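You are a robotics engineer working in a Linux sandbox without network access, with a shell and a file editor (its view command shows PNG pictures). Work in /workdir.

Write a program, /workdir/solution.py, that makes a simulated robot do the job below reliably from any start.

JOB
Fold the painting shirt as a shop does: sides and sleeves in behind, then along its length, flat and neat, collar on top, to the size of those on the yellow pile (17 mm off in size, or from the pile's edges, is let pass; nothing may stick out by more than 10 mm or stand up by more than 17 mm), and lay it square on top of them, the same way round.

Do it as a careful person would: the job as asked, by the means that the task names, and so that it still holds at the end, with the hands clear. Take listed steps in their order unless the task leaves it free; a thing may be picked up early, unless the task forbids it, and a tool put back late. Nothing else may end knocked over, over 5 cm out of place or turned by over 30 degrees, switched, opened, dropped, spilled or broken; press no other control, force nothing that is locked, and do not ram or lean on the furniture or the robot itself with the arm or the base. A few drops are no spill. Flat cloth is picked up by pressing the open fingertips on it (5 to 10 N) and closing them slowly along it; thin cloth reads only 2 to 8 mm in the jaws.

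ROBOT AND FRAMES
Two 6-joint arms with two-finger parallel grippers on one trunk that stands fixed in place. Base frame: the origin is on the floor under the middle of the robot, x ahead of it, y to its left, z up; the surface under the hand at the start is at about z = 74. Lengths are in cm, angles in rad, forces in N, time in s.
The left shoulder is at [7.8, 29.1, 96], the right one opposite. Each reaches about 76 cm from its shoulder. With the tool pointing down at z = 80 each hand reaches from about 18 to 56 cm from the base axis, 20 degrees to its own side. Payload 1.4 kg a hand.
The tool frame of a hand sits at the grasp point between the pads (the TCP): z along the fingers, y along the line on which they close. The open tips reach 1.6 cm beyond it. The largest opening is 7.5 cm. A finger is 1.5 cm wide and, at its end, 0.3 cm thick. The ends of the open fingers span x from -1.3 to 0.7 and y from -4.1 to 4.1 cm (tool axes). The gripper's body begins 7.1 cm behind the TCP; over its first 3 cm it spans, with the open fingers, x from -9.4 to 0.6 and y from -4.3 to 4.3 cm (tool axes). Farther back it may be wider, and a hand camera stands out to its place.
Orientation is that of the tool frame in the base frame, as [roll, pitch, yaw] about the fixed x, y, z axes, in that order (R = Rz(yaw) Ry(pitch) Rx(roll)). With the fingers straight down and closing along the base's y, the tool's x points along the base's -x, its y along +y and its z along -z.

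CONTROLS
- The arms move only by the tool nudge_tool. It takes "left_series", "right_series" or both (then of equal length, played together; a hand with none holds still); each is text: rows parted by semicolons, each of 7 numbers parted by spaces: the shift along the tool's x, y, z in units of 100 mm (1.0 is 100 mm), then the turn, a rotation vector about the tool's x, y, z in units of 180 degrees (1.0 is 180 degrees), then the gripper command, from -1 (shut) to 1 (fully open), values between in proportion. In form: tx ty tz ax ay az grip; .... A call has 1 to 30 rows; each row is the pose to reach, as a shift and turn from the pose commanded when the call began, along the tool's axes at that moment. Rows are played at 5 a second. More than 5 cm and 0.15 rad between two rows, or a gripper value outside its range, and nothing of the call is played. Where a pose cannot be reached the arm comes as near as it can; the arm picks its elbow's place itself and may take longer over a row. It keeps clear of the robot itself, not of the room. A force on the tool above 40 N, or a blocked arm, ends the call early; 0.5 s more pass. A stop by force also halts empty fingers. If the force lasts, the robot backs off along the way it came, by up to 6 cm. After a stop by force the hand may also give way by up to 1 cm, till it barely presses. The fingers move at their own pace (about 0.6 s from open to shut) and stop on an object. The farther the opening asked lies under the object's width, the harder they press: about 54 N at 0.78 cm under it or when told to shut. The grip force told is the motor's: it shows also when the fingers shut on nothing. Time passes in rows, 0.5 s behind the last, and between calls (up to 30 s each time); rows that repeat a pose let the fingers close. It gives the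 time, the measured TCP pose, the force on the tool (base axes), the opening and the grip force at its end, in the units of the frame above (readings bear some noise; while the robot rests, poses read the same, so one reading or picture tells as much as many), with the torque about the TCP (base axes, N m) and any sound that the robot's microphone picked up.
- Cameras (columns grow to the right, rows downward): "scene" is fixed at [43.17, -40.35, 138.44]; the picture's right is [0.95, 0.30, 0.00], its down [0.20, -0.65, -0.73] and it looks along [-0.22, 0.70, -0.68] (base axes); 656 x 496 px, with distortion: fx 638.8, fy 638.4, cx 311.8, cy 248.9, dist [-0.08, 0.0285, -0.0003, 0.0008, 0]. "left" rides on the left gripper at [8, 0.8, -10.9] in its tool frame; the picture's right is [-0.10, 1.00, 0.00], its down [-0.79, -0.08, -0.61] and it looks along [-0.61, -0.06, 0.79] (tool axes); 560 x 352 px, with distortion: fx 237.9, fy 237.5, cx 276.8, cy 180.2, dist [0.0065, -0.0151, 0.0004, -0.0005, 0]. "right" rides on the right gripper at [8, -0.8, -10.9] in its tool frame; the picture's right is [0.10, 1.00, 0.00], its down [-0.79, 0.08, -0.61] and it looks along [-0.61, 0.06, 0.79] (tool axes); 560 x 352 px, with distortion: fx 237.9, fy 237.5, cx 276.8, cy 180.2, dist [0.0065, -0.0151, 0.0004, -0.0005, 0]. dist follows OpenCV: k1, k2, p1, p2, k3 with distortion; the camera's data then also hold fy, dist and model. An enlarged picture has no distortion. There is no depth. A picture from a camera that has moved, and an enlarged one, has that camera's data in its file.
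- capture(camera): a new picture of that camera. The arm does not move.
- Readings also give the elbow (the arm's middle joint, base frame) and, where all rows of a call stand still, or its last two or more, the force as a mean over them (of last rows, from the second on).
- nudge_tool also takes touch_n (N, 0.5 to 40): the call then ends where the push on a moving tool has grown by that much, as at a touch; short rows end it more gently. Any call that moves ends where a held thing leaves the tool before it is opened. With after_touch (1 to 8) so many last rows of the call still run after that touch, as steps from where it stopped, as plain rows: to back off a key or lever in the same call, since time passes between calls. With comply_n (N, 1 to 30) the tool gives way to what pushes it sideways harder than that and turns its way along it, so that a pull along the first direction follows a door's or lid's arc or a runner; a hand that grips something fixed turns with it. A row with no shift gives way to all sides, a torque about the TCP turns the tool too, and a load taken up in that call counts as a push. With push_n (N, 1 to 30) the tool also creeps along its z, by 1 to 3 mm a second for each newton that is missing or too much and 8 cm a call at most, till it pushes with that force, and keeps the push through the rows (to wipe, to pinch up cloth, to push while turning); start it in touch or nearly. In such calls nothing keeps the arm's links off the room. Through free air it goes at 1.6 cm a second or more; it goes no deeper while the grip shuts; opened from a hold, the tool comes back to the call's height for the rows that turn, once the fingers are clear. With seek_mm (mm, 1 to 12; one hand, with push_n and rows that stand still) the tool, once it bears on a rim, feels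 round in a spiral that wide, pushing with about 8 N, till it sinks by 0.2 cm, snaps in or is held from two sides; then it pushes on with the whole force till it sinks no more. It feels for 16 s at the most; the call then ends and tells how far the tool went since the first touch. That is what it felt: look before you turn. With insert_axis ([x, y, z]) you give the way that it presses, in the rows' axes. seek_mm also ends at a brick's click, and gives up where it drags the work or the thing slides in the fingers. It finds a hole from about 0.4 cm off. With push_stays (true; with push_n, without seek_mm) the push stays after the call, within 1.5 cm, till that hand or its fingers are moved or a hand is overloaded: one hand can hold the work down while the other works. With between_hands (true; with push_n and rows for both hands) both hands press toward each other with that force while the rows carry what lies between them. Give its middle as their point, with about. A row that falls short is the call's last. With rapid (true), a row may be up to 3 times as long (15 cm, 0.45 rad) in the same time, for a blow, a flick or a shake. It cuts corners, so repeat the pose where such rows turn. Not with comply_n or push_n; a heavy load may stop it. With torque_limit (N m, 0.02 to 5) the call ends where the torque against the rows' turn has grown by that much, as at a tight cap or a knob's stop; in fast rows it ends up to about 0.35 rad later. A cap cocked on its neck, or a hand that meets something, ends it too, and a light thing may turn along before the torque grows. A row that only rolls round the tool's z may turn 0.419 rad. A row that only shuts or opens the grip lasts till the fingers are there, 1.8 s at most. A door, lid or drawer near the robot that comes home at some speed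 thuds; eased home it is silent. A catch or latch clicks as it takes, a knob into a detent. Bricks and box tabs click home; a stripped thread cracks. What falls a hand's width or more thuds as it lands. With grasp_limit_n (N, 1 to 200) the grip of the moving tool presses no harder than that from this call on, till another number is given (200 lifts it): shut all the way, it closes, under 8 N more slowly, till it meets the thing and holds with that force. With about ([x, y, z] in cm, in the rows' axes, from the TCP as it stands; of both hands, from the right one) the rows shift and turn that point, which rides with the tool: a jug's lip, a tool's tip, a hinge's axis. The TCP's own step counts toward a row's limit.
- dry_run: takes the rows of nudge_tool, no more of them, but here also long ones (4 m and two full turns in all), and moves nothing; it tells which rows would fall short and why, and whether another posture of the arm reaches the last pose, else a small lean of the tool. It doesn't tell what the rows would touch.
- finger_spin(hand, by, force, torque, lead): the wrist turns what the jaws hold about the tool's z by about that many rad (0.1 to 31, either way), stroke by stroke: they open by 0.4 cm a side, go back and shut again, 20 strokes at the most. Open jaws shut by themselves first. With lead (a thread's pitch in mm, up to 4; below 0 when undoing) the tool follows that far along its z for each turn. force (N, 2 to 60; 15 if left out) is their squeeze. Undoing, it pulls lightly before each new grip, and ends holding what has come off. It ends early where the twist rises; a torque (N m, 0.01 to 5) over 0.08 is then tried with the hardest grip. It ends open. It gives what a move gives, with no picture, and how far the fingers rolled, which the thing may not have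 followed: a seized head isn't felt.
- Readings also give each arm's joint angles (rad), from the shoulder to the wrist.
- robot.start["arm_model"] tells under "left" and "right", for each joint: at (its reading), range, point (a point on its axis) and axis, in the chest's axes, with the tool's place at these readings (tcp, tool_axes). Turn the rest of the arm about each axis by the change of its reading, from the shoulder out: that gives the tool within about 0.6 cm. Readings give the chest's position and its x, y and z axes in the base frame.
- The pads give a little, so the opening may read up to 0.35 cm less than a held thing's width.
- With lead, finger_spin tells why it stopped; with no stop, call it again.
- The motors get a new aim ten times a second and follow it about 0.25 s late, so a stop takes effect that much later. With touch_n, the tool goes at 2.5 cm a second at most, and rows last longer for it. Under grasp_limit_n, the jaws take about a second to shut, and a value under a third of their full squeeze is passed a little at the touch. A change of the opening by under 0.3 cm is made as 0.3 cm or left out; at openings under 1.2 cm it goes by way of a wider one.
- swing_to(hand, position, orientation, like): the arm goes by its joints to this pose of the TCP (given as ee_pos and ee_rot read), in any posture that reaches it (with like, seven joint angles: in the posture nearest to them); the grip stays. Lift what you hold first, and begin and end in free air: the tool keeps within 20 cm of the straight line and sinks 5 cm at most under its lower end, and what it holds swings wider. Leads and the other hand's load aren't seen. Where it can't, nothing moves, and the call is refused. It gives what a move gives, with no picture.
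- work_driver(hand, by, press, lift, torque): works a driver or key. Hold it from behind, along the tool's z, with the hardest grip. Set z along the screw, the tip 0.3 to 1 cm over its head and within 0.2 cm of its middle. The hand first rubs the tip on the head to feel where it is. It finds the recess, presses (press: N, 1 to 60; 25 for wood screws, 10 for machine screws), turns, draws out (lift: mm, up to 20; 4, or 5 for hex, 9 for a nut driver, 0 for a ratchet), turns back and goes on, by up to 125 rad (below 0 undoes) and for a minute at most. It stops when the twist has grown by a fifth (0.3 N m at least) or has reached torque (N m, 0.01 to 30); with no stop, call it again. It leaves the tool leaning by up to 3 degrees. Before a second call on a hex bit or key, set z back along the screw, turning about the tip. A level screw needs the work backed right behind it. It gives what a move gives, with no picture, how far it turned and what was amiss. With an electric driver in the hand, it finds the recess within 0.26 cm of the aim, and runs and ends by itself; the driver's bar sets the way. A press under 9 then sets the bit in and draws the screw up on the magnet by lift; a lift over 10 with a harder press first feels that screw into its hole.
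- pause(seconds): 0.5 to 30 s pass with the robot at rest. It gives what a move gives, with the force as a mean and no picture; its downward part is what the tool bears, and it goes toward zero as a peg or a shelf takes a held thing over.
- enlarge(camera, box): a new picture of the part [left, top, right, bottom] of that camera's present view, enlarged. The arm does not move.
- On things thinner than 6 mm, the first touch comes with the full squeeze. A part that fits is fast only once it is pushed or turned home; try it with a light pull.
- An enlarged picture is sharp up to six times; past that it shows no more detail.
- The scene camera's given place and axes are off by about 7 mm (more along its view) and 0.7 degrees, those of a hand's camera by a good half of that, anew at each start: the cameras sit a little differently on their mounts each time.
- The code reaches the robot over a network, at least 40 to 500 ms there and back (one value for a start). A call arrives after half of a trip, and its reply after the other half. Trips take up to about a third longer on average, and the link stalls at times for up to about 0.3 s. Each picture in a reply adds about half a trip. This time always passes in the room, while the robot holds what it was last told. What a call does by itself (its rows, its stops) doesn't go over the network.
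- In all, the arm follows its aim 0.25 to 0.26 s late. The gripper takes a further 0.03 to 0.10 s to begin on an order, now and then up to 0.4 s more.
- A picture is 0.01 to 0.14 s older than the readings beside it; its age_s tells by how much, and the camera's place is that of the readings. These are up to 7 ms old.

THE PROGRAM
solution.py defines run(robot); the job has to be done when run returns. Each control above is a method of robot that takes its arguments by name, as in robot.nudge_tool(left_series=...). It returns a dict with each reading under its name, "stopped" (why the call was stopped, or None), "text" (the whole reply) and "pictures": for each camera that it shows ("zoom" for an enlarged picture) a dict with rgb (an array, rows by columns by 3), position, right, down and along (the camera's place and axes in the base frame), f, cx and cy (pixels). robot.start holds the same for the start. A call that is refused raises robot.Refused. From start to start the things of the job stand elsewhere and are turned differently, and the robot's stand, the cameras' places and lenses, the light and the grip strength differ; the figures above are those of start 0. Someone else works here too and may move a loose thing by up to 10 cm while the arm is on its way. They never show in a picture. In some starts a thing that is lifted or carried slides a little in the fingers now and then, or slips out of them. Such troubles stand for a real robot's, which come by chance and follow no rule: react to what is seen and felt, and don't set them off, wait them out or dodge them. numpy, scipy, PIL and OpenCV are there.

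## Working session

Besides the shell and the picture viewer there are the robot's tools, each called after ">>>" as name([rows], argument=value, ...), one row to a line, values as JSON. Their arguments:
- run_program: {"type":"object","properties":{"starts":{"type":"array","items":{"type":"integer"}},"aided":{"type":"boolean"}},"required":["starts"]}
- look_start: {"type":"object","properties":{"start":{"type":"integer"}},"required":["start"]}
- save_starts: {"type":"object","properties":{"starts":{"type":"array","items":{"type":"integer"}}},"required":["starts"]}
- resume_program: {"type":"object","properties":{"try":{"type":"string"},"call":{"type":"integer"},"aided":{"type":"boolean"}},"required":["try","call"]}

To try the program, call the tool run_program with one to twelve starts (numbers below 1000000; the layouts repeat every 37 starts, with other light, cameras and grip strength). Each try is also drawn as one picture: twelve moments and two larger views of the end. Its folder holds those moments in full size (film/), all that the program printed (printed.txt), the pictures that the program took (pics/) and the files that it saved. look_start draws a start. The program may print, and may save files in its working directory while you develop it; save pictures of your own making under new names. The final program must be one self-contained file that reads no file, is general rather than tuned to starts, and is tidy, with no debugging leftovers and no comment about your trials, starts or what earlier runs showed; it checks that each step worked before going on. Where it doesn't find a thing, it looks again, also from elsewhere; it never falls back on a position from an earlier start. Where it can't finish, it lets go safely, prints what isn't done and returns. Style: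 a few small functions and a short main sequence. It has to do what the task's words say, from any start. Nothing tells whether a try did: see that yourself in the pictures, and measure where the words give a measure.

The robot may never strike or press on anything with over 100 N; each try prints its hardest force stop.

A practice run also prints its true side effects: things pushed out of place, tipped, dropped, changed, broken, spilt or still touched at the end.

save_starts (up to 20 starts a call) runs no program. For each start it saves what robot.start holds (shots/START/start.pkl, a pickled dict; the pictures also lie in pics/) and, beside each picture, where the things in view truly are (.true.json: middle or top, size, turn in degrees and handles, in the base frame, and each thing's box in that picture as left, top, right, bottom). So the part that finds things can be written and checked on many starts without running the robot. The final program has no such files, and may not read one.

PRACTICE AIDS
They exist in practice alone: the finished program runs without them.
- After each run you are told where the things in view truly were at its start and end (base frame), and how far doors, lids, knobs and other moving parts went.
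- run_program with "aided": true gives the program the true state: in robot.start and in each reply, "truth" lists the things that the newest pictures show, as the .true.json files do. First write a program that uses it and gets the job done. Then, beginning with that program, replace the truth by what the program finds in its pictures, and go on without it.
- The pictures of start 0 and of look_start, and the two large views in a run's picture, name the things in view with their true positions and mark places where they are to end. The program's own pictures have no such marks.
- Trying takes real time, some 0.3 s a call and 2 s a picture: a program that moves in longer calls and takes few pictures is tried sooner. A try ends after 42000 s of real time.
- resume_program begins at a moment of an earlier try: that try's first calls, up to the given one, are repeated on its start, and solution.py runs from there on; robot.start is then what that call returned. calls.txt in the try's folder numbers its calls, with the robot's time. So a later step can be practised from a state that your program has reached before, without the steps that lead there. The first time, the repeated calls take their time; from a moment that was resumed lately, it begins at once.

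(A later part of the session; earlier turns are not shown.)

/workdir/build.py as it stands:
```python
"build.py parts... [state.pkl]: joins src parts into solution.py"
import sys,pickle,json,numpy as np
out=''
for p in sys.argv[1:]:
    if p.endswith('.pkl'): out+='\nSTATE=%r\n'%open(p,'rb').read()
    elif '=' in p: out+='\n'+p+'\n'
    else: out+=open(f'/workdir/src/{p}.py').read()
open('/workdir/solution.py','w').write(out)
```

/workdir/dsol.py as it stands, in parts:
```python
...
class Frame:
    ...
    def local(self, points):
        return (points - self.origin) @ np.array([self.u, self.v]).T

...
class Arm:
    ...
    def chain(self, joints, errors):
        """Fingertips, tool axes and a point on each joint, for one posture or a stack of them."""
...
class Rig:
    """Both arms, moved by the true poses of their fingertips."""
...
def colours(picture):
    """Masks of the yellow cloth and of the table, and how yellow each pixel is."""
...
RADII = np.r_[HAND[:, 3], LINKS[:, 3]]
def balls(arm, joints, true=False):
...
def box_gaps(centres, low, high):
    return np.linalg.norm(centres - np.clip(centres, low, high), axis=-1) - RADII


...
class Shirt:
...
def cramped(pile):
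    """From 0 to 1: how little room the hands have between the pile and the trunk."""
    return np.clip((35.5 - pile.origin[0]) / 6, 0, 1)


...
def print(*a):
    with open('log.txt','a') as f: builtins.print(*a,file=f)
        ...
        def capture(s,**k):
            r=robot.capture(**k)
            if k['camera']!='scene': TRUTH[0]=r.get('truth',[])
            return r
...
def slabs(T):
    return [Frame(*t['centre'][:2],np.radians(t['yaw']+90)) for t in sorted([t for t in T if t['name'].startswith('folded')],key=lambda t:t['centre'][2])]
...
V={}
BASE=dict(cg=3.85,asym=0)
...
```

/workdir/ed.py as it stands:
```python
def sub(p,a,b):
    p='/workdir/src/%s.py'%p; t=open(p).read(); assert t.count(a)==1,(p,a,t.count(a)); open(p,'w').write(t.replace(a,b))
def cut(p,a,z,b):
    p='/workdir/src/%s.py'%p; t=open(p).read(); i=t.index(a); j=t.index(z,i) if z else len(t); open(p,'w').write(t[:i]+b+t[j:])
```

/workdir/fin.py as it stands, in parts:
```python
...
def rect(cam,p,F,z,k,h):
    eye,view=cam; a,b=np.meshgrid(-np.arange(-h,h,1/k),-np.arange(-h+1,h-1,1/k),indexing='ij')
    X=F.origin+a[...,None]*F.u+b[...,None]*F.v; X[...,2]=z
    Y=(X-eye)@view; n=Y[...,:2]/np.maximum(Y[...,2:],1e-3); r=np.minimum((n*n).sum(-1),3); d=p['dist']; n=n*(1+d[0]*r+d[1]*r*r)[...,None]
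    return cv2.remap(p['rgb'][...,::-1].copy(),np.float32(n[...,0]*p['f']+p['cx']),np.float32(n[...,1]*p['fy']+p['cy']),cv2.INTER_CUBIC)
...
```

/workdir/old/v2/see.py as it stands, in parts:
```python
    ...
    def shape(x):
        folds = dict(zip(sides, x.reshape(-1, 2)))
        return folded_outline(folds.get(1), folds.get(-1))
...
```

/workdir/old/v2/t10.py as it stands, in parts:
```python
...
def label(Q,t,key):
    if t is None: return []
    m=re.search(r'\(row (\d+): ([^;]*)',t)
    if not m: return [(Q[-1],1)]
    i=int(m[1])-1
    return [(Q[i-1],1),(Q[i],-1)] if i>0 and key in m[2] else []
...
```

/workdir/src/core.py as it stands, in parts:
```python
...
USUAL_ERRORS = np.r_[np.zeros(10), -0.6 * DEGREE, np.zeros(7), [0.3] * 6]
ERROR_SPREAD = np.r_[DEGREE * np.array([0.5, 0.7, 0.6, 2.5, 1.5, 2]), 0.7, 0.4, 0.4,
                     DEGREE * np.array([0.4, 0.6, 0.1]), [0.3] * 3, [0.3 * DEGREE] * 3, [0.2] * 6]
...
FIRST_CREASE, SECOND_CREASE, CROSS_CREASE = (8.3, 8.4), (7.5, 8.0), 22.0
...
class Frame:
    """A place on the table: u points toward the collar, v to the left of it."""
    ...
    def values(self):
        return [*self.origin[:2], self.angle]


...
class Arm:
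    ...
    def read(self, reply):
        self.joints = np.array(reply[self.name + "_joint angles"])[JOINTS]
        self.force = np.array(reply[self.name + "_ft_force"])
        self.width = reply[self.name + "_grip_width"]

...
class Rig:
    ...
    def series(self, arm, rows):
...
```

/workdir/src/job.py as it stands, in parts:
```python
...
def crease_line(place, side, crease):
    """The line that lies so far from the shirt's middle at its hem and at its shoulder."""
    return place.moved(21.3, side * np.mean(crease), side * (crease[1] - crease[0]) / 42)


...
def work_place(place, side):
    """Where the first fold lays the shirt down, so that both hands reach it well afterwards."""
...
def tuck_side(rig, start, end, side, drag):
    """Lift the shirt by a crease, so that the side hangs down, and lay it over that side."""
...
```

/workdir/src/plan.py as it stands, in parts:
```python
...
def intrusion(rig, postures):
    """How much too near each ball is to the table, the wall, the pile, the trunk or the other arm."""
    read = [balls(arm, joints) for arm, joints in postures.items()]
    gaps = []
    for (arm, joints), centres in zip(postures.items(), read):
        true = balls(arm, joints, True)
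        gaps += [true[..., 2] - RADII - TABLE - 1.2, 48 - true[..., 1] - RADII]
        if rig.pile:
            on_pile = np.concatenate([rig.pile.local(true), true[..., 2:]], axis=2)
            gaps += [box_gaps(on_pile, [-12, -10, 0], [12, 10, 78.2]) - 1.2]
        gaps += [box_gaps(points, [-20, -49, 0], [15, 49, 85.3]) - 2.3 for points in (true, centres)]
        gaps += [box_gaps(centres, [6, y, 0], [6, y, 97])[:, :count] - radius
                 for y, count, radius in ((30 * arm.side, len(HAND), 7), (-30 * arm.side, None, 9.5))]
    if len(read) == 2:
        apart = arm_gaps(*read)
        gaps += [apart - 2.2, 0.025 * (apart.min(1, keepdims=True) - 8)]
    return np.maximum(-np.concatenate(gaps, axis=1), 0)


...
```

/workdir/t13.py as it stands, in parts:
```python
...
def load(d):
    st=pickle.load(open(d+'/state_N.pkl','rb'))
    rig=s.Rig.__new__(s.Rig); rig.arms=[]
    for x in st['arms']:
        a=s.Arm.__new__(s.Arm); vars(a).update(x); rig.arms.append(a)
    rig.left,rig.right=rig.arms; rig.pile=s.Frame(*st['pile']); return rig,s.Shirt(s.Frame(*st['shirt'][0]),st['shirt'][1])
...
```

View /workdir/pics/ALL.png

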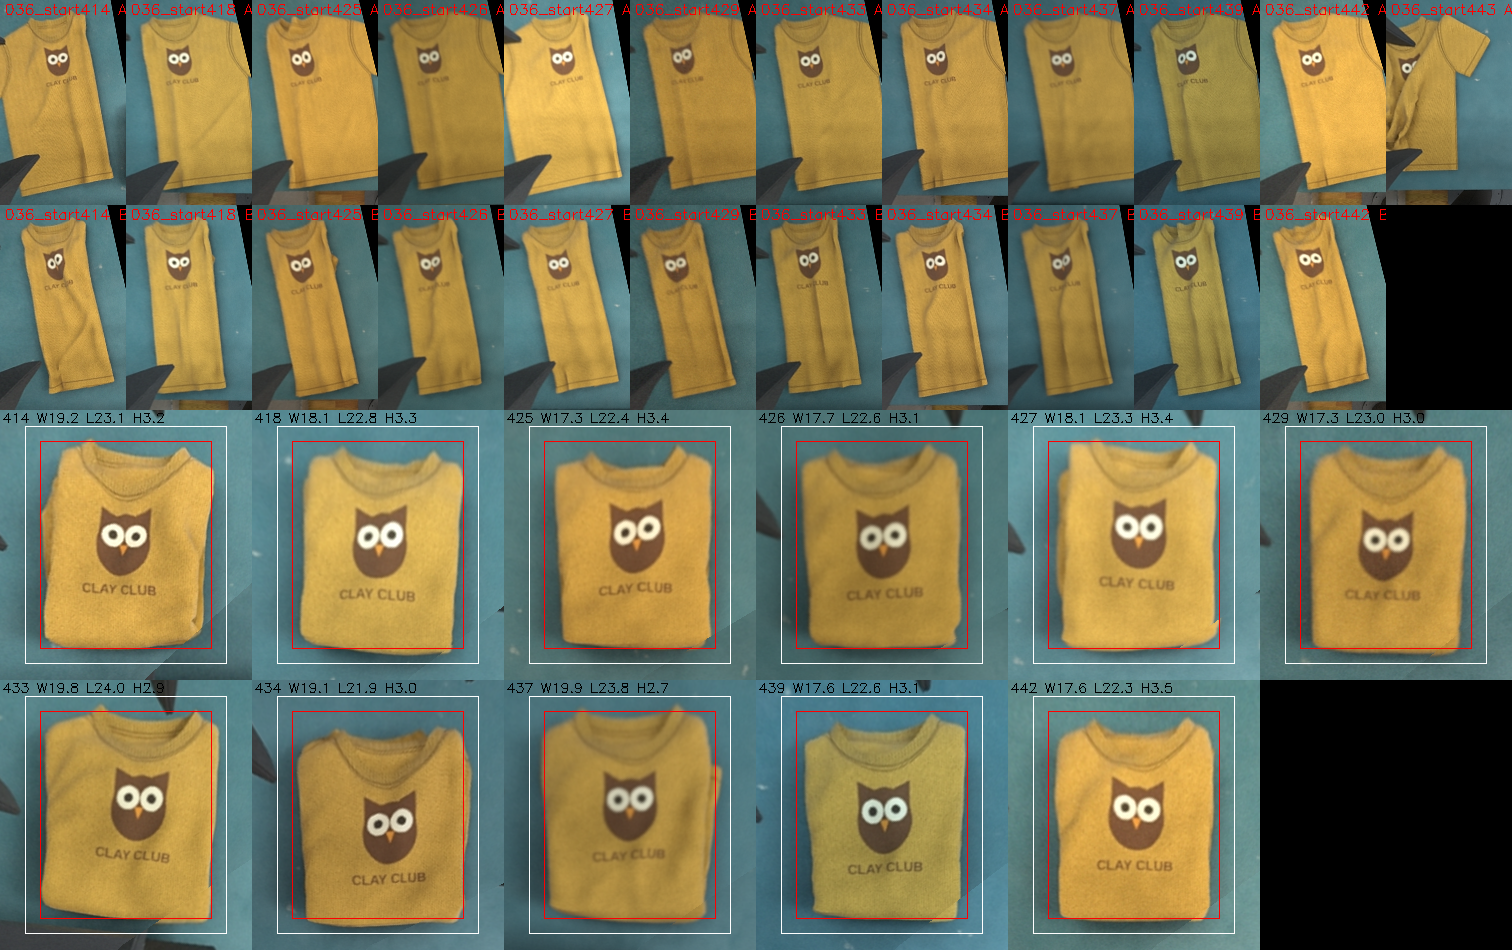

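```bash
cd /workdir; cut -c1-260 runs/036_start443/log.txt; sed -n 50,80p runs/036_start443/calls.txt | tr '\n' ';'; echo; grep -l "out of reach" runs/0[23]*/log.txt; grep -h "^plan" runs/03*/log.txt | awk '$NF!="False" && $NF<2.3' | wc -l
```

```text
{'asym': 0}
left [-1.1, 0.8, -0.3, -0.2, -0.9, -1.7, -0.7, 0.3, -0.3, 0.2, -0.6, 0.2, 1.2, 1.0, -0.4, 0.4, 0.8, -0.0, 0.2, 0.3, 0.0, 0.8, -0.3, 0.7]
right [-1.6, 0.8, -0.2, 0.9, -1.4, 1.0, 0.7, -0.3, 0.2, 0.2, 1.2, -0.3, -0.6, 0.1, -0.2, -0.5, -1.4, 0.2, -0.1, -0.3, -1.0, 0.5, 0.6, 0.8]
miss [0.3, 0.5, 0.2, 0.2, 0.2, 0.5, 0.4, 0.2, 0.2, 0.2, 0.4, 0.3, 0.3, 0.3, 0.4, 0.4, 0.4, 0.1, 0.1, 0.8] 0.65
pile P (43.0 -39.8 27) miss 0.20 err (-1.0 0.2 1) lower (0.8 0.1 -3)
pile P (43.3 -39.9 27) miss 0.17 err (-0.8 -0.1 1) lower (0.8 0.1 -3)
plan 1 1.8 2.3 2 2.1 gap 2.2
refused right [ 1.38  0.9   1.47  0.59  2.46 -1.81]
changed 0
press left 8.00 -0.2 10.9 right 8.00 0.1 9.3
shut 62.9 left 0.35 [ 0.   0.  -0.3] right 0.39 [ 0.1 -0.2  0.1]
STOP out of reach [(0.35, [6.5, -2.2, -4.7]), (0.39, [2.4, 6.6, -3.1])]
STOP out of reach [(0.35, [7.8, -2.3, -2.6]), (0.39, [2.6, 6.4, -3.7])]
Drawing back: a move ended early: out of reach
STOP out of reach [(3.04, [8.7, -2.3, -1.3]), (2.96, [1.4, 7.1, -2.3])]
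STOP out of reach [(3.04, [7.7, -2.5, -1.7]), (2.96, [1.4, 8.1, -3.1])]
folds [28.5 12. ] -7.2 [] [] eyes [32.8 -0.1] [-7.1 -3.1 -0.   0.3]
folds [28.7 11.7] -7.1 [] [] eyes [32.5 -0. ] [-7.2 -3.4 -0.1  0.3]
folds [28.7 12.1] -10.3 [] [] eyes [32.5 -0.3] [-6.9 -1.  -0.2  0.4]
pile A (43.3 -39.8 27) miss 0.21 err (-0.8 0.0 1) lower (0.8 0.1 -3)
plan 1 2.4 2.4 0 2.3 gap 2.2
changed 0
press left 8.00 -0.1 11.7 right 8.00 0.1 10.7
shut 116.1 left 0.20 [-0.2 -0.5 -0.2] right 0.43 [ 0.1 -0.5 -0. ]
held [(0.0, [0.1, 0.2, 0.1]), (0.27, [0.2, -0.4, 0.0])]
Drawing back: a hand holds no cloth
Not done: folding the shirt onto the pile; the shirt does not lie flat.
A corners [[16.8, 60.4], [-1.4, 40.6], [25.2, 18.5], [27.4, 59.8], [37.5, 36.5]] top 79.5
real 575.434910774231
50 40.6 s capture;51 41.9 s swing_to;52 42.0 s capture;53 49.1 s nudge_tool;54 51.2 s swing_to;55 52.7 s swing_to;56 54.2 s nudge_tool;57 54.3 s capture;58 55.6 s nudge_tool;59 62.9 s nudge_tool;60 65.0 s nudge_tool;61 65.8 s nudge_tool;62 66.9 s nudge_tool;63 67.8 s nudge_tool;64 68.6 s nudge_tool;65 70.1 s swing_to;66 72.0 s swing_to;67 73.2 s nudge_tool;68 74.7 s swing_to;69 74.9 s capture;70 76.5 s swing_to;71 78.1 s swing_to;72 78.2 s capture;73 79.9 s swing_to;74 80.1 s capture;75 81.8 s swing_to;76 82.0 s capture;77 83.6 s swing_to;78 85.2 s swing_to;79 85.3 s capture;80 87.0 s swing_to;
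runs/024_start46/log.txt
runs/024_start60/log.txt
runs/025_start92/log.txt
runs/036_start443/log.txt
29
```

View /workdir/runs/036_start443/film.png

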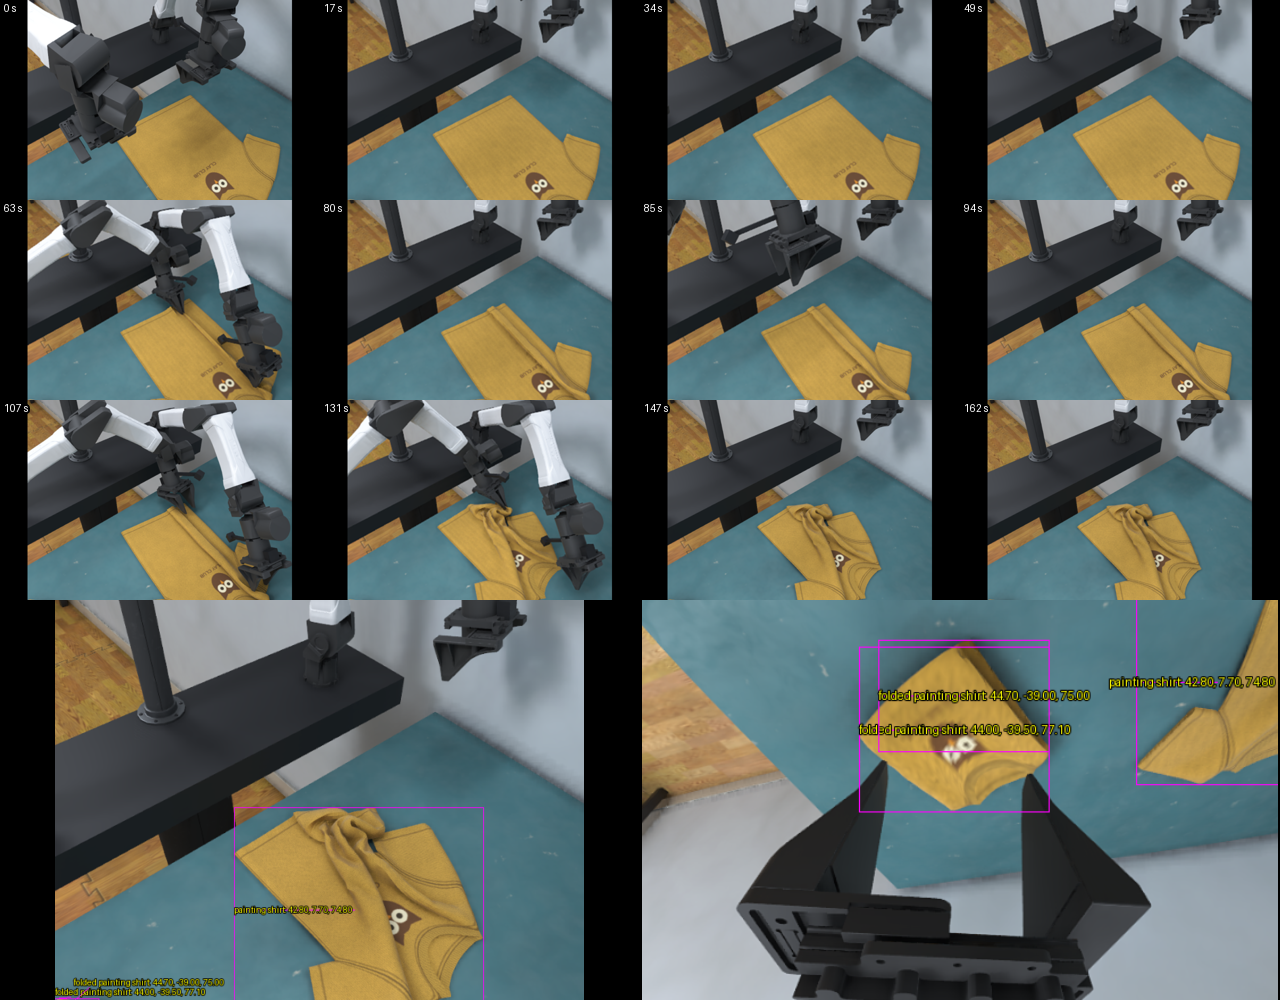

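```bash
cd /workdir && cat > src/r1.py <<'P'

def run(robot):
    print(robot.start['text'][:1500])
    import pickle; pickle.dump({k:v for k,v in robot.start.items()},open('r.pkl','wb'))
    for c in ('scene','left','right'): robot.capture(camera=c)
    for l,r in (('0 0 -.3 0 0 0 -1; 0 0 -.6 0 0 0 -1','0 0 0 0 0 0 -1; 0 0 0 0 0 0 -1'),('0 0 0 0 0 0 -1; 0 0 0 0 0 0 -1','0 0 -.3 0 0 0 -1; 0 0 -.6 0 0 0 -1'),('0 0 .3 0 0 0 -1','0 0 0 0 0 0 -1')):
        d=robot.dry_run(left_series=l,right_series=r); print({k:v for k,v in d.items() if k in('text','stopped')}, list(d))
P
python build.py r1
```

```text
(no output)
```

>>> resume_program(try="036_start443", call=60, aided=true)

```text
start 443: the program ran to its end; ended at 62 s after 6 calls; force stops 0; side effects: sh tee is still touched; picture: runs/037_start443/film.png
truly, at the start (base frame, cm): painting shirt middle [50.1, 7.1, 74.2], its own corners (two of the hem, then the upper outer ends) [[28.7, 26.0, 74.2], [25.4, -7.2, 74.2], [59.0, -19.1, 74.3], [63.9, 31.1, 74.3]], the middle of its top edge [70.3, 5.2, 74.2], 100% lying open; folded painting shirt middle [44.0, -39.5, 77.1], turned -64.0 degrees; folded painting shirt middle [44.7, -39.0, 75.0], turned -67.0 degrees
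truly, at the end (base frame, cm): painting shirt middle [50.4, 6.7, 74.7], its own corners (two of the hem, then the upper outer ends) [[28.2, 20.6, 74.2], [26.3, -6.7, 74.2], [60.2, -17.3, 74.2], [63.5, 27.2, 74.2]], the middle of its top edge [70.6, 7.2, 74.2], 90% lying open
t: 60.6
left_ee_pos: [64.77, 12.56, 78.48]
left_ee_rot: [-2.833, 0.878, -3.047]
left_ft_force: [4.3, -1.6, -3.6]
left_wrist_torque: [0.13, 0.1, 0.05]
left_grip_width: 0.27
left_finger_force: 57.7
left_joint angles: [0.265, 0.984, 0.0, 1.421, -0.18, 1.545, 0.227]
left_elbow: [29.08, 23.7, 110.61]
right_ee_pos: [30.25, 16.49, 80.11]
right_ee_rot: [-3.016, -0.604, -0.042]
right_ft_force: [2.9, 7.7, -3.4]
right_wrist_torque: [-0.13, 0.06, 0.07]
right_grip_width: 0.27
right_finger_force: 58.2
right_joint angles: [1.326, 0.923, 0.0, 1.459, 0.478, 2.126, -1.892]
right_elbow: [11.61, -7.6, 111.89]
right hand out of reach, approached as far as the arm can: row 7 (row 7: the arm would meet the robot's body; short by 0.7 cm and 0.052 rad)
left joints allow a turn about the tool's z of: [2.269, -1.745]
right joints allow a turn about the tool's z of: [0.0, 0.0]
chest position: [0.0, -0.02, 96.02]
chest axes: [[1.0, 0.0, 0.0], [0.0, 1.0, 0.0], [0.0, 0.0, 1.0]]
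{'stopped': None, 'text': 'every row is in reach'} ['stopped', 'text', 'every row is in reach', 'truth', 'pictures']
{'stopped': None, 'text': "right hand would fall short: row 1, 2 (row 1: the arm would meet the robot's body; short by 3.1 cm and 0.0 rad; no clear posture reaches the last pose from here; it does with the tool turned by [0.0, 0.262, 0.035] rad about the base axes)"} ['stopped', 'text', 'right hand would fall short', 'truth', 'pictures']
{'stopped': None, 'text': 'every row is in reach'} ['stopped', 'text', 'every row is in reach', 'truth', 'pictures']
```

```bash
cd /workdir && cat > g1.py <<'P'
import dsol as s,pickle,numpy as np
class R: start=pickle.load(open('shots/36/start.pkl','rb'))
rig=s.Rig(R); L=np.array([0.265,0.984,1.421,-0.18,1.545,0.227]); Q=np.array([1.326,0.923,1.459,0.478,2.126,-1.892])
np.set_printoptions(precision=1,suppress=True,linewidth=200)
for Q in (Q,np.array([1.38,0.9,1.47,0.59,2.46,-1.81])):
    a,b=s.balls(rig.left,L),s.balls(rig.right,Q)
    g=np.linalg.norm(b[0][:,None]-a[0],axis=2)-s.RADII-s.RADII[:,None]
    print(np.c_[np.arange(18),b[0],s.RADII,g.min(1),g.argmin(1),s.box_gaps(b,[6,30,0],[6,30,97])[0]-9.5,s.box_gaps(b,[-20,-49,0],[15,49,85.3])[0]-2.3,s.box_gaps(b,[0,0,0],[0,0,200])[0]])
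print(rig.left.chain(L,0*rig.left.errors)[2])
P
OMP_NUM_THREADS=1 python g1.py; grep -h refused runs/0[23]*/log.txt | cut -c1-150 | tail -20; grep -h -B3 -A1 "out of reach" runs/02[45]*/log.txt | cut -c1-150 | head -30; ls *.py | tr '\n' ' '; ls runs | cut -c1-3 | uniq -c | tr '\n' ' '
```

```text
[[  0.   30.9  14.9  95.3   1.9   9.8  11.   17.8  14.6  32.4]
 [  1.   27.   15.1  92.2   1.   13.   10.   15.2  10.5  29.9]
 [  2.   25.3  10.8  84.7   1.5  20.1   8.   16.2   6.5  26. ]
 [  3.   25.   20.8  85.8   1.5  14.1   8.   10.1   6.2  31. ]
 [  4.   19.8  12.6  80.6   2.1  20.3   8.   10.6   0.4  21.4]
 [  5.   19.6  19.5  81.4   2.1  16.4   8.    5.6   0.2  25.6]
 [  6.   21.4  15.7  85.3   3.5  13.6   8.    8.1   0.6  23. ]
 [  7.   17.4  15.   91.    3.7   9.    8.    5.7   0.2  19.2]
 [  8.    8.6 -19.6 102.6   3.7  38.4  11.   36.7  11.3  17.7]
 [  9.    9.6 -15.7 105.7   3.7  34.1  11.   33.4  14.4  14.7]
 [ 10.   10.5 -11.9 109.6   5.2  28.4  11.   29.3  16.8  10.7]
 [ 11.   12.4  -4.6 114.1   7.5  18.9  11.   22.1  19.    5.7]
 [ 12.   14.2   2.9 108.5   3.8  15.4  10.   17.3  17.1  10.7]
 [ 13.   15.2   6.7 105.4   3.8  11.8  10.   13.1  14.   12.8]
 [ 14.   16.2  10.7 100.7   4.7   8.    8.    7.9   8.5  14.7]
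 [ 15.   16.8  13.2  97.6   5.1   5.8   8.    5.4   5.   16.3]
 [ 16.   18.5  20.1  95.2   3.7   2.6   8.    2.8   4.5  23.6]
 [ 17.   18.8  21.2  92.8   3.8   3.6   8.    2.2   2.3  24.6]]
[[  0.   26.5  14.1  99.7   1.9   7.   10.   14.7  14.2  28.1]
 [  1.   23.7  14.2  95.6   1.   10.6   9.   13.2  10.1  26.6]
 [  2.   23.7   9.2  88.4   1.5  18.4   8.   16.4   5.4  23.9]
 [  3.   24.1  19.2  88.3   1.5  12.3   8.   10.1   5.8  29.3]
 [  4.   19.8  10.8  82.7   2.1  19.7   8.   12.1   0.4  20.5]
 [  5.   20.1  17.8  82.7   2.1  16.    8.    7.1   0.7  24.8]
 [  6.   20.3  14.3  87.4   3.5  12.6   8.    8.3  -0.1  21.4]
 [  7.   14.8  14.6  91.6   3.7   9.    8.    4.6   0.3  17.1]
 [  8.    8.  -19.6 102.8   3.7  38.7  11.   36.8  11.5  17.5]
 [  9.    8.8 -15.7 105.9   3.7  34.5  11.   33.5  14.6  14.3]
 [ 10.    9.5 -12.  110.    5.2  29.   11.   29.4  17.2  10.1]
 [ 11.   10.9  -4.7 114.6   7.5  19.9  11.   22.2  19.5   4.4]
 [ 12.   12.4   3.  109.1   3.8  16.2  10.   17.   17.7   8.9]
 [ 13.   13.1   6.9 106.    3.8  12.6  10.   12.5  14.6  11. ]
 [ 14.   13.9  11.  101.4   4.7   7.9   8.    6.9   9.1  13. ]
 [ 15.   14.4  13.5  98.3   5.1   5.5   8.    4.    5.6  14.6]
 [ 16.   15.7  20.2  95.2   3.7   2.4   8.    0.6   3.9  21.8]
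 [ 17.   15.9  21.1  92.7   3.8   3.7   8.    0.    1.4  22.6]]
[[  6.   30.   91.9]
 [  7.9  29.5  96. ]
 [ 29.2  23.7 110.6]
 [ 49.3  18.2  96.5]
 [ 57.3  16.1  95.1]
 [ 57.7  15.9  89.8]
 [ 65.9  12.2  77.4]]
refused right [ 1.38  0.91  1.44  0.62  2.45 -1.85] it found no way there; nothing moved
refused right [ 1.38  0.9   1.46  0.61  2.46 -1.79] it found no way there; nothing moved
refused right [ 1.38  0.9   1.47  0.6   2.47 -1.82] it found no way there; nothing moved
refused right [ 1.38  0.9   1.47  0.59  2.46 -1.81]
pile N (32.1 -26.4 10) miss 0.16 err (-1.3 0.3 1) lower (0.9 0.6 -2)
push to (36.0 -25.0 5)
plan 1 1.9 1.9 0 0.6 gap False
STOP out of reach [(7.48, [2.5, -0.5, 2.4])]
Drawing back: a move ended early: out of reach
pile N (32.2 -26.4 11) miss 0.12 err (-1.1 0.3 2) lower (0.9 0.6 -2)
push to (36.0 -25.0 5)
plan 1 1.8 1.8 0 0.5 gap False
STOP out of reach [(7.48, [1.5, -2.0, 2.6])]
Drawing back: a move ended early: out of reach
pile N (32.2 -26.3 11) miss 0.14 err (-1.1 0.4 2) lower (0.9 0.6 -2)
push to (36.0 -25.0 5)
plan 1 1.9 1.9 0 0.5 gap False
STOP out of reach [(7.48, [1.6, -2.5, 1.9])]
Drawing back: a move ended early: out of reach
pile N (32.2 -26.4 11) miss 0.12 err (-1.2 0.3 2) lower (0.9 0.6 -2)
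--
pile N (31.7 -26.3 11) miss 0.11 err (-0.0 -0.2 1) lower (1.0 0.5 -2)
push to (34.9 -25.0 6)
plan 1 2.6 2.6 0 0.7 gap False
STOP out of reach [(7.5, [1.7, -1.4, 2.1])]
Drawing back: a move ended early: out of reach
pile N (31.6 -26.4 11) miss 0.10 err (-0.2 -0.3 1) lower (1.0 0.5 -2)
push to (34.9 -25.0 6)
plan 1 2.5 2.5 0 0.6 gap False
STOP out of reach [(7.5, [-0.6, -1.3, 2.2])]
Drawing back: a move ended early: out of reach
pile N (31.7 -26.2 11) miss 0.12 err (-0.1 -0.1 1) lower (1.0 0.5 -2)
push to (34.9 -25.0 6)
plan 1 3.0 3.0 0 0.7 gap False
build.py common.py cor.py crop.py dif.py dp.py dsol.py ed.py fa.py fin.py final.py ft.py g1.py kin.py lean.py lv.py mkstate32.py mkviews.py mock.py mont.py off.py pl.py raw.py reg.py seq.py side.py sk2.py skew.py solution.py summ.py sz.py t1.py t10.py t11.py t12.py t13.py t14.py t15.py t2.py t4.py t5.py t6.py t7.py t8.py t9.py un.py vis.py       1 004       4 005       6 006       1 007      12 008       1 009       4 010       2 011       1 012       1 013      12 014       3 015      12 016      12 017      12 018       8 019       8 020      12 021      12 022      12 023      12 024      12 025      12 026      12 027      12 028      12 029      12 030      12 031      12 032      12 033      12 034      12 035      12 036       1 037 
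```

```bash
cd /workdir && python - <<'P'
from ed import *
import pickle,numpy as np
sub('plan',"[15, 49, 85.3]) - 2.3 for","[15, 49, 85.3]) - 2.3 - M[0] for")
sub('plan',"[:, :count] - radius\n","[:, :count] - radius - M[1]\n")
sub('plan',"[apart - 2.2,","[apart - 2.2 - M[2],")
st=pickle.load(open('shots/36/start.pkl','rb'))
for p in st['pictures'].values(): p.pop('rgb')
pickle.dump(st,open('st36.pkl','wb'))
open('src/r1.py','w').write('''
M=[0,0,0]
def run(robot):
    class R: start=pickle.loads(STATE)
    rig=Rig(R); rig.robot=robot; rig.pile=Frame(43.3,-39.9,.47)
    E=[[-1.1, 0.8, -0.3, -0.2, -0.9, -1.7, -0.7, 0.3, -0.3, 0.2, -0.6, 0.2, 1.2, 1.0, -0.4, 0.4, 0.8, -0.0, 0.2, 0.3, 0.0, 0.8, -0.3, 0.7],[-1.6, 0.8, -0.2, 0.9, -1.4, 1.0, 0.7, -0.3, 0.2, 0.2, 1.2, -0.3, -0.6, 0.1, -0.2, -0.5, -1.4, 0.2, -0.1, -0.3, -1.0, 0.5, 0.6, 0.8]]
    for a,e in zip(rig.arms,E): a.read(robot.start); a.aim=a.joints; a.errors=USUAL_ERRORS+ERROR_SPREAD*e
    F=Frame(27.05,9.4,-.099); got=[]
    def stop(*a): raise Failed
    globals().update(pinch=lambda *a,**k:None,carry=lambda r,p:got.append(p),release=lambda *a:None,print=builtins.print)
    for m in ((0,0,0),(1,0,0),(0,2,0),(0,4,0),(0,0,.5),(0,0,1),(0,0,1.5),(0,0,2),(0,0,3),(1,1,1),(2,2,2)):
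        M[:]=m; print(m,end=' '); tuck_side(rig,crease_line(F,1,FIRST_CREASE),crease_line(work_place(F,1),1,FIRST_CREASE),1,3.7); p=got[-1]
        print('   ',p[0][rig.right].round(2),robot.dry_run(**{a.name+'_series':rig.series(a,[np.r_[q[a],0] for q in p]) for a in rig.arms})['text'][:150])
''')
P
python build.py core plan see job main dbg r1 st36.pkl
```

```text
(no output)
```

>>> resume_program(try="036_start443", call=60, aided=true)

```text
start 443: the program ran to its end; ended at 85 s after 11 calls; force stops 0; side effects: sh tee is still touched; picture: runs/038_start443/film.png
truly, at the start (base frame, cm): painting shirt middle [50.1, 7.1, 74.2], its own corners (two of the hem, then the upper outer ends) [[28.7, 26.0, 74.2], [25.4, -7.2, 74.2], [59.0, -19.1, 74.3], [63.9, 31.1, 74.3]], the middle of its top edge [70.3, 5.2, 74.2], 100% lying open; folded painting shirt middle [44.0, -39.5, 77.1], turned -64.0 degrees; folded painting shirt middle [44.7, -39.0, 75.0], turned -67.0 degrees
truly, at the end (base frame, cm): painting shirt middle [50.4, 6.7, 74.7], its own corners (two of the hem, then the upper outer ends) [[28.2, 20.6, 74.2], [26.3, -6.7, 74.2], [60.2, -17.3, 74.2], [63.5, 27.2, 74.2]], the middle of its top edge [70.6, 7.2, 74.2], 90% lying open
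(0, 0, 0) plan 1 1.8 2.0 22 2.0 gap 2.2
    [ 1.29  1.13  1.13  0.71  2.02 -1.91] every row is in reach
(1, 0, 0) plan 1 1.8 2.1 20 2.0 gap 2.2
    [ 1.27  1.12  1.13  0.72  1.97 -1.95] every row is in reach
(0, 2, 0) plan 1 1.8 2.0 22 2.0 gap 2.2
    [ 1.29  1.13  1.13  0.71  2.02 -1.91] every row is in reach
(0, 4, 0) plan 1 1.8 2.2 20 2.1 gap 2.2
    [ 1.28  1.12  1.13  0.72  1.98 -1.94] every row is in reach
(0, 0, 0.5) plan 1 1.8 2.0 22 2.0 gap 2.7
    [ 1.29  1.12  1.15  0.69  2.02 -1.93] every row is in reach
(0, 0, 1) plan 1 2.1 2.1 0 2.0 gap 3.2
    [ 1.28  1.08  1.24  0.6   2.01 -2.02] every row is in reach
(0, 0, 1.5) plan 1 2.9 2.9 0 2.1 gap 3.6
    [ 1.28  1.08  1.25  0.59  2.01 -2.02] every row is in reach
(0, 0, 2) plan 2 4.2 4.2 0 2.1 gap 4.0
    [ 1.28  1.08  1.26  0.58  2.01 -2.02] every row is in reach
(0, 0, 3) plan 1 4.8 4.8 0 2.0 gap 5.2
    [0.84 1.26 0.9  0.88 1.12 1.64] right hand would fall short: row 1, 2, 3, 4, 5, 6, 7, 8, 9, 10, 11, 12, 13, 14, 15, 16, 17, 18, 19 (row 1: joint 6 at its end (1 is at the shoulder); 
(1, 1, 1) plan 1 2.2 2.2 0 2.0 gap 3.2
    [ 1.26  1.09  1.18  0.68  1.94 -2.02] every row is in reach
(2, 2, 2) plan 2 4.2 4.2 0 1.9 gap 4.2
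    [0.85 1.41 0.58 1.11 1.13 1.5 ] right hand would fall short: row 1, 2, 3, 4, 5, 6, 7, 8, 9, 10, 11, 12, 13, 14, 15, 16, 17, 18, 19 (row 1: joint 6 at its end (1 is at the shoulder);
```

```bash
cd /workdir && cat > src/r1.py <<'P'

M=[0,0,0]
def run(robot):
    class R: start=pickle.loads(STATE)
    rig=Rig(R); rig.robot=robot; rng=np.random.default_rng(0); O=[]
    for a in rig.arms: a.read(robot.start); a.aim=a.joints
    for i in range(900):
        L=rig.left.aim+rng.normal(size=6)*[.12,.2,.1,0,0,0]; Q=rig.right.aim+rng.normal(size=6)*[.05,.07,.1,.12,.2,.15]+[-.02,0,0,0,0,0]; Q=np.clip(Q,rig.right.low+.03,rig.right.high-.03)
        O.append((L,Q,robot.dry_run(left_series=rig.series(rig.left,[np.r_[L,0]]),right_series=rig.series(rig.right,[np.r_[Q,0]]))['text']))
    pickle.dump(O,open('probe.pkl','wb'))
P
python build.py core plan see job main dbg r1 st36.pkl
```

```text
(no output)
```

>>> resume_program(try="036_start443", call=60, aided=true)

```text
start 443: the program ran to its end; ended at 185 s after 900 calls; force stops 0; side effects: sh tee is still touched; picture: runs/039_start443/film.png
truly, at the start (base frame, cm): painting shirt middle [50.1, 7.1, 74.2], its own corners (two of the hem, then the upper outer ends) [[28.7, 26.0, 74.2], [25.4, -7.2, 74.2], [59.0, -19.1, 74.3], [63.9, 31.1, 74.3]], the middle of its top edge [70.3, 5.2, 74.2], 100% lying open; folded painting shirt middle [44.0, -39.5, 77.1], turned -64.0 degrees; folded painting shirt middle [44.7, -39.0, 75.0], turned -67.0 degrees
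truly, at the end (base frame, cm): painting shirt middle [50.4, 6.7, 74.7], its own corners (two of the hem, then the upper outer ends) [[28.2, 20.6, 74.2], [26.3, -6.7, 74.2], [60.2, -17.3, 74.2], [63.5, 27.2, 74.2]], the middle of its top edge [70.6, 7.2, 74.2], 90% lying open
```

```bash
cd /workdir && cat > g2.py <<'P'
import dsol as s,pickle,numpy as np,re,collections
class R: start=pickle.load(open('shots/36/start.pkl','rb'))
rig=s.Rig(R); O=pickle.load(open('runs/039_start443/probe.pkl','rb'))
print(collections.Counter(tuple(re.findall(r'(left|right) hand would[^(]*\(row \d+: ([^;]*)',t)) for _,_,t in O))
O=[o for o in O if 'every' in o[2] or 'body' in o[2] or 'other' in o[2]]; bad=np.array(['every' not in o[2] for o in O])
a=s.balls(rig.left,[o[0] for o in O]); b=s.balls(rig.right,[o[1] for o in O]); F={}
g=np.linalg.norm(b[:,:,None]-a[:,None],axis=3)-s.RADII-s.RADII[:,None]
for i in range(18):
    F['arm',i]=g[:,i].min(1); F['cyl',i]=s.box_gaps(b,[6,30,0],[6,30,97])[:,i]-9.5; F['box',i]=s.box_gaps(b,[-20,-49,0],[15,49,85.3])[:,i]-2.3; F['pole',i]=s.box_gaps(b,[0,0,0],[0,0,200])[:,i]
left=np.ones(len(O),bool)
for _ in range(5):
    best=sorted(((((f<np.percentile(f[~bad],1))&bad&left).sum(),k,np.percentile(f[~bad],1)) for k,f in F.items()),reverse=True)
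    print((bad&left).sum(),[(int(n),k,round(t,1)) for n,k,t in best[:3]]); _,k,t=best[0]; left&=F[k]>=t
for k in (('arm',16),('box',7),('box',5),('box',4),('pole',11),('cyl',17)):
    f=F[k]; e=np.percentile(f,np.arange(0,101,10)); print(k,' '.join('%.1f:%.0f%%'%(lo,100*bad[(f>=lo)&(f<=hi)].mean()) for lo,hi in zip(e,e[1:])))
P
OMP_NUM_THREADS=1 python g2.py
```

```text
Counter({(('right', "the arm would meet the robot's body"),): 398, (): 371, (('left', 'the arm would meet the other arm'), ('right', 'the arm would meet the other arm')): 61, (('right', 'the arm would meet the other arm'),): 33, (('left', 'the arm would meet the other arm'), ('right', "the arm would meet the robot's body")): 19, (('left', 'the arm would meet the other arm'),): 18})
529 [(312, ('box', 6), np.float64(0.9)), (297, ('box', 5), np.float64(0.1)), (283, ('box', 3), np.float64(6.3))]
217 [(132, ('arm', 7), np.float64(6.0)), (131, ('arm', 17), np.float64(0.1)), (131, ('arm', 16), np.float64(-0.0))]
85 [(43, ('box', 16), np.float64(1.5)), (36, ('box', 7), np.float64(-1.8)), (35, ('box', 17), np.float64(-0.1))]
42 [(19, ('box', 5), np.float64(0.1)), (11, ('box', 4), np.float64(-0.2)), (9, ('arm', 16), np.float64(-0.0))]
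23 [(8, ('arm', 16), np.float64(-0.0)), (5, ('arm', 17), np.float64(0.1)), (4, ('pole', 14), np.float64(13.7))]
('arm', 16) -6.9:100% -1.4:92% 0.1:42% 1.3:38% 2.5:46% 3.7:47% 4.8:40% 6.1:46% 7.5:67% 9.1:71%
('box', 7) -6.0:100% -3.2:99% -1.9:53% -0.9:42% 0.0:32% 1.1:37% 2.0:47% 3.0:51% 4.3:54% 5.7:72%
('box', 5) -4.4:100% -2.5:100% -1.3:98% -0.2:77% 0.6:47% 1.3:38% 2.2:30% 3.2:29% 4.2:30% 5.5:40%
('box', 4) -4.4:100% -2.4:100% -1.1:98% -0.3:79% 0.4:49% 1.2:40% 2.0:29% 2.7:29% 3.5:31% 4.9:33%
('pole', 11) 2.4:100% 4.7:93% 5.2:86% 5.5:76% 5.9:63% 6.3:37% 6.6:43% 7.0:42% 7.4:31% 8.0:17%
('cyl', 17) -4.3:100% 0.3:86% 1.3:79% 2.1:71% 2.9:57% 3.5:48% 4.3:48% 4.9:42% 5.8:37% 6.7:21%
```

```bash
cd /workdir && cat >> g2.py <<'P'
body=np.array(['body' in o[2] for o in O]); ok=~bad; k=(body|ok)&(F['box',16]>2)&(F['box',7]>-1)&(F['box',17]>.5)
f=np.minimum(F['box',4],F['box',5]); z=b[:,5,2]
for zl,zh in ((70,78),(78,80),(80,82),(82,84),(84,99)):
    m=k&(z>zl)&(z<=zh); print(zl,zh,' '.join('%.1f:%d/%d'%(lo,body[m&(f>=lo)&(f<lo+.5)].sum(),(m&(f>=lo)&(f<lo+.5)).sum()) for lo in np.arange(-1,4,.5)))
for i in np.nonzero(k&body&(f>1))[0]: print(O[i][1].round(2),f[i].round(1),F['pole',11][i].round(1),F['pole',12][i].round(1),O[i][2][30:110])
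P
OMP_NUM_THREADS=1 python g2.py | tail -n +13
```

```text
70 78 -1.0:1/1 -0.5:2/2 0.0:0/0 0.5:0/0 1.0:0/1 1.5:0/3 2.0:0/5 2.5:0/3 3.0:0/0 3.5:0/0
78 80 -1.0:7/7 -0.5:0/0 0.0:0/4 0.5:0/6 1.0:0/3 1.5:0/2 2.0:0/7 2.5:0/5 3.0:0/8 3.5:0/4
80 82 -1.0:4/4 -0.5:4/5 0.0:4/11 0.5:0/6 1.0:0/15 1.5:0/5 2.0:0/10 2.5:0/12 3.0:0/7 3.5:0/2
82 84 -1.0:7/7 -0.5:6/8 0.0:3/6 0.5:0/9 1.0:0/4 1.5:1/7 2.0:0/13 2.5:0/6 3.0:0/7 3.5:0/4
84 99 -1.0:3/4 -0.5:14/17 0.0:9/18 0.5:4/14 1.0:2/8 1.5:0/3 2.0:3/14 2.5:0/4 3.0:0/12 3.5:1/8
[ 1.24  0.84  1.28  0.36  1.5  -2.03] 2.4 8.0 12.9 ow 1 (row 1: the arm would meet the robot's body; short by 13.7 cm and 0.663 rad
[ 1.37  0.92  1.47  0.43  2.48 -2.03] 1.6 4.7 9.5 ow 1 (row 1: the arm would meet the robot's body; short by 4.5 cm and 0.314 rad;
[ 1.2   0.99  1.69  0.35  2.63 -2.03] 7.1 9.0 14.3 ow 1 (row 1: the arm would meet the robot's body; short by 4.7 cm and 0.209 rad;
[ 1.39  0.81  1.33  0.37  2.37 -2.03] 3.5 4.8 8.2 ow 1 (row 1: the arm would meet the robot's body; short by 15.5 cm and 0.367 rad
[ 1.37  0.88  1.34  0.5   2.32 -1.94] 1.1 4.8 9.2 ow 1 (row 1: the arm would meet the robot's body; short by 9.0 cm and 0.227 rad;
[ 1.34  0.75  1.46  0.37  2.12 -2.02] 2.2 6.3 9.5 ow 1 (row 1: the arm would meet the robot's body; short by 10.4 cm and 0.227 rad
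[ 1.33  0.78  1.34  0.46  2.03 -1.9 ] 2.4 6.2 9.7 ow 1 (row 1: the arm would meet the robot's body; short by 11.7 cm and 0.297 rad
[ 1.35  0.81  1.39  0.09  1.87 -1.91] 1.3 5.6 9.4 ow 1 (row 1: the arm would meet the robot's body; short by 16.7 cm and 0.628 rad
```

```bash
cd /workdir && cat > reg2.py <<'P'
import sys,glob,pickle,cv2,numpy as np,re
import dsol as s
from fin import rect
from scipy import ndimage as ndi
k,h=9,15; D=[]
for run in sys.argv[1:]:
  for d in sorted(glob.glob(f'/workdir/runs/{run}_*')):
    try: V=pickle.load(open(d+'/views_E.pkl','rb')); st=pickle.load(open(d+'/state_N.pkl','rb'))
    except Exception: continue
    F=s.Frame(*st['pile']); log=open(d+'/log.txt').read(); sol=open(d+'/solution.py').read()
    B=eval(re.search(r'^BASE=(.*)$',sol,re.M)[1]); B.update(eval(log.split('\n')[0]) or {}); folds=st['shirt'][1]; first=list(folds)[0]; f,g=folds.values()
    R=[rect(c,p,F,79.3,k,h) for c,p in V]; im=R[0].copy(); hole=ndi.binary_dilation(im.sum(2)==0,iterations=4); im[hole]=R[-1][hole]
    m=s.colours(dict(rgb=im[...,::-1]))[0]; m=ndi.binary_fill_holes(m); l=ndi.label(m)[0]; m=ndi.binary_erosion(l==l[int(h*k),int(h*k)])
    T=[t for t in V[0][1]['truth'] if t['name']=='painting shirt'][0]; G=(s.slabs(V[0][1]['truth']) or [F])[-1]; c=G.local(np.array(T['corners'])); top=c[c[:,0]>0,1]*first; bot=c[c[:,0]<0,1]*first
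    if 'asym' in B: l1,l2,t=.16+B['asym'],.16-B['asym'],.5
    elif 'hang' in B: l1=l2=B['hang'][1]; t=B['hang'][0]
    elif 'leans' in log: l1,l2=np.abs(eval(re.search(r'leans (.*)',log)[1]))[::first]; t=.5
    else: l1=l2=0; t=.7
    e=lambda x:x[0]+(x[1]-x[0])*.76
    D.append(dict(n=d[-12:],cg=B.get('cg',4)-3.85,t=t-.5,l1=l1,l2=l2,sh=f[1]+g[1]-15.6,hem=f[0]+g[0]-16.7,e1=e(f)-8.2,e2=e(g)-7.7,cr=s.cramped(F),right=first<0,px=F.origin[0]-39,new=run>='036',
      W=m.any(0).sum()/k,L=m.any(1).sum()/k,H=T['top_z']-78.2,s1=top.max()-bot.mean(),s2=bot.mean()-top.min(),neck=G.local(np.array(T['neck']))[0],fold=c[c[:,0]<0,0].mean(),foldb=bot.mean()*first,neckb=G.local(np.array(T['neck']))[1]))
pickle.dump(D,open('D.pkl','wb'))
def fit(y,xs):
    A=np.array([[1]+[d[x] for x in xs] for d in D],float); Y=np.array([d[y] for d in D]); b=np.linalg.lstsq(A,Y,rcond=None)[0]; sd=(Y-A@b).std(ddof=A.shape[1]); se=np.sqrt(np.diag(np.linalg.inv(A.T@A)))*sd
    print(y,' '.join('%s %.2f±%.2f'%t for t in zip(['1']+xs,b,se)),'sd %.2f'%sd)
for y in ('W','s1','s2','H'): fit(y,'cg t l1 l2 sh hem cr'.split()); fit(y,'cg t l1 l2 e1 e2 cr'.split())
for y in ('L','neck','fold','foldb','neckb'): fit(y,'new cr px right'.split())
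print({x:np.std([d[x] for d in D]).round(2) for x in ('sh','e1','e2')},len(D))
P
OMP_NUM_THREADS=1 python reg2.py 028 029 030 031 032 033 035 036
```

```text
W 1 19.25±0.13 cg 1.09±0.15 t 0.44±0.42 l1 -6.79±2.24 l2 3.41±3.05 sh 0.36±0.11 hem 0.12±0.11 cr -0.11±0.40 sd 0.80
W 1 19.27±0.12 cg 1.08±0.16 t 0.45±0.43 l1 -6.83±2.21 l2 3.46±3.03 e1 0.49±0.15 e2 0.43±0.21 cr -0.11±0.39 sd 0.80
s1 1 9.74±0.15 cg 0.96±0.19 t -1.22±0.51 l1 -5.86±2.71 l2 3.00±3.69 sh 0.08±0.14 hem -0.19±0.13 cr -0.23±0.48 sd 0.97
s1 1 9.68±0.15 cg 0.93±0.20 t -1.24±0.52 l1 -5.06±2.71 l2 2.22±3.71 e1 0.00±0.18 e2 0.07±0.26 cr -0.07±0.48 sd 0.99
s2 1 8.61±0.20 cg 0.42±0.24 t 1.23±0.67 l1 -2.94±3.54 l2 0.94±4.81 sh 0.62±0.18 hem -0.12±0.17 cr 0.24±0.63 sd 1.27
s2 1 8.56±0.19 cg 0.55±0.26 t 1.13±0.67 l1 -1.61±3.47 l2 -0.47±4.75 e1 0.55±0.23 e2 1.20±0.34 cr 0.44±0.61 sd 1.26
H 1 3.17±0.05 cg -0.12±0.06 t -0.08±0.16 l1 0.34±0.85 l2 -0.52±1.16 sh -0.13±0.04 hem -0.02±0.04 cr -0.11±0.15 sd 0.31
H 1 3.17±0.05 cg -0.14±0.06 t -0.07±0.16 l1 0.25±0.84 l2 -0.42±1.15 e1 -0.14±0.06 e2 -0.21±0.08 cr -0.12±0.15 sd 0.30
L 1 22.77±0.05 new -0.03±0.13 cr 0.67±0.23 px 0.00±0.01 right 0.08±0.19 sd 0.39
neck 1 9.71±0.06 new -0.25±0.16 cr 0.95±0.29 px 0.00±0.01 right 0.52±0.24 sd 0.49
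fold 1 -11.28±0.06 new 0.07±0.16 cr 0.32±0.28 px -0.01±0.01 right 0.43±0.23 sd 0.48
foldb 1 -0.08±0.06 new -0.11±0.16 cr 0.26±0.27 px 0.01±0.01 right 0.03±0.22 sd 0.47
neckb 1 -0.26±0.12 new -0.15±0.31 cr -0.65±0.55 px -0.03±0.02 right -0.30±0.45 sd 0.94
{'sh': np.float64(0.74), 'e1': np.float64(0.64), 'e2': np.float64(0.45)} 94
```

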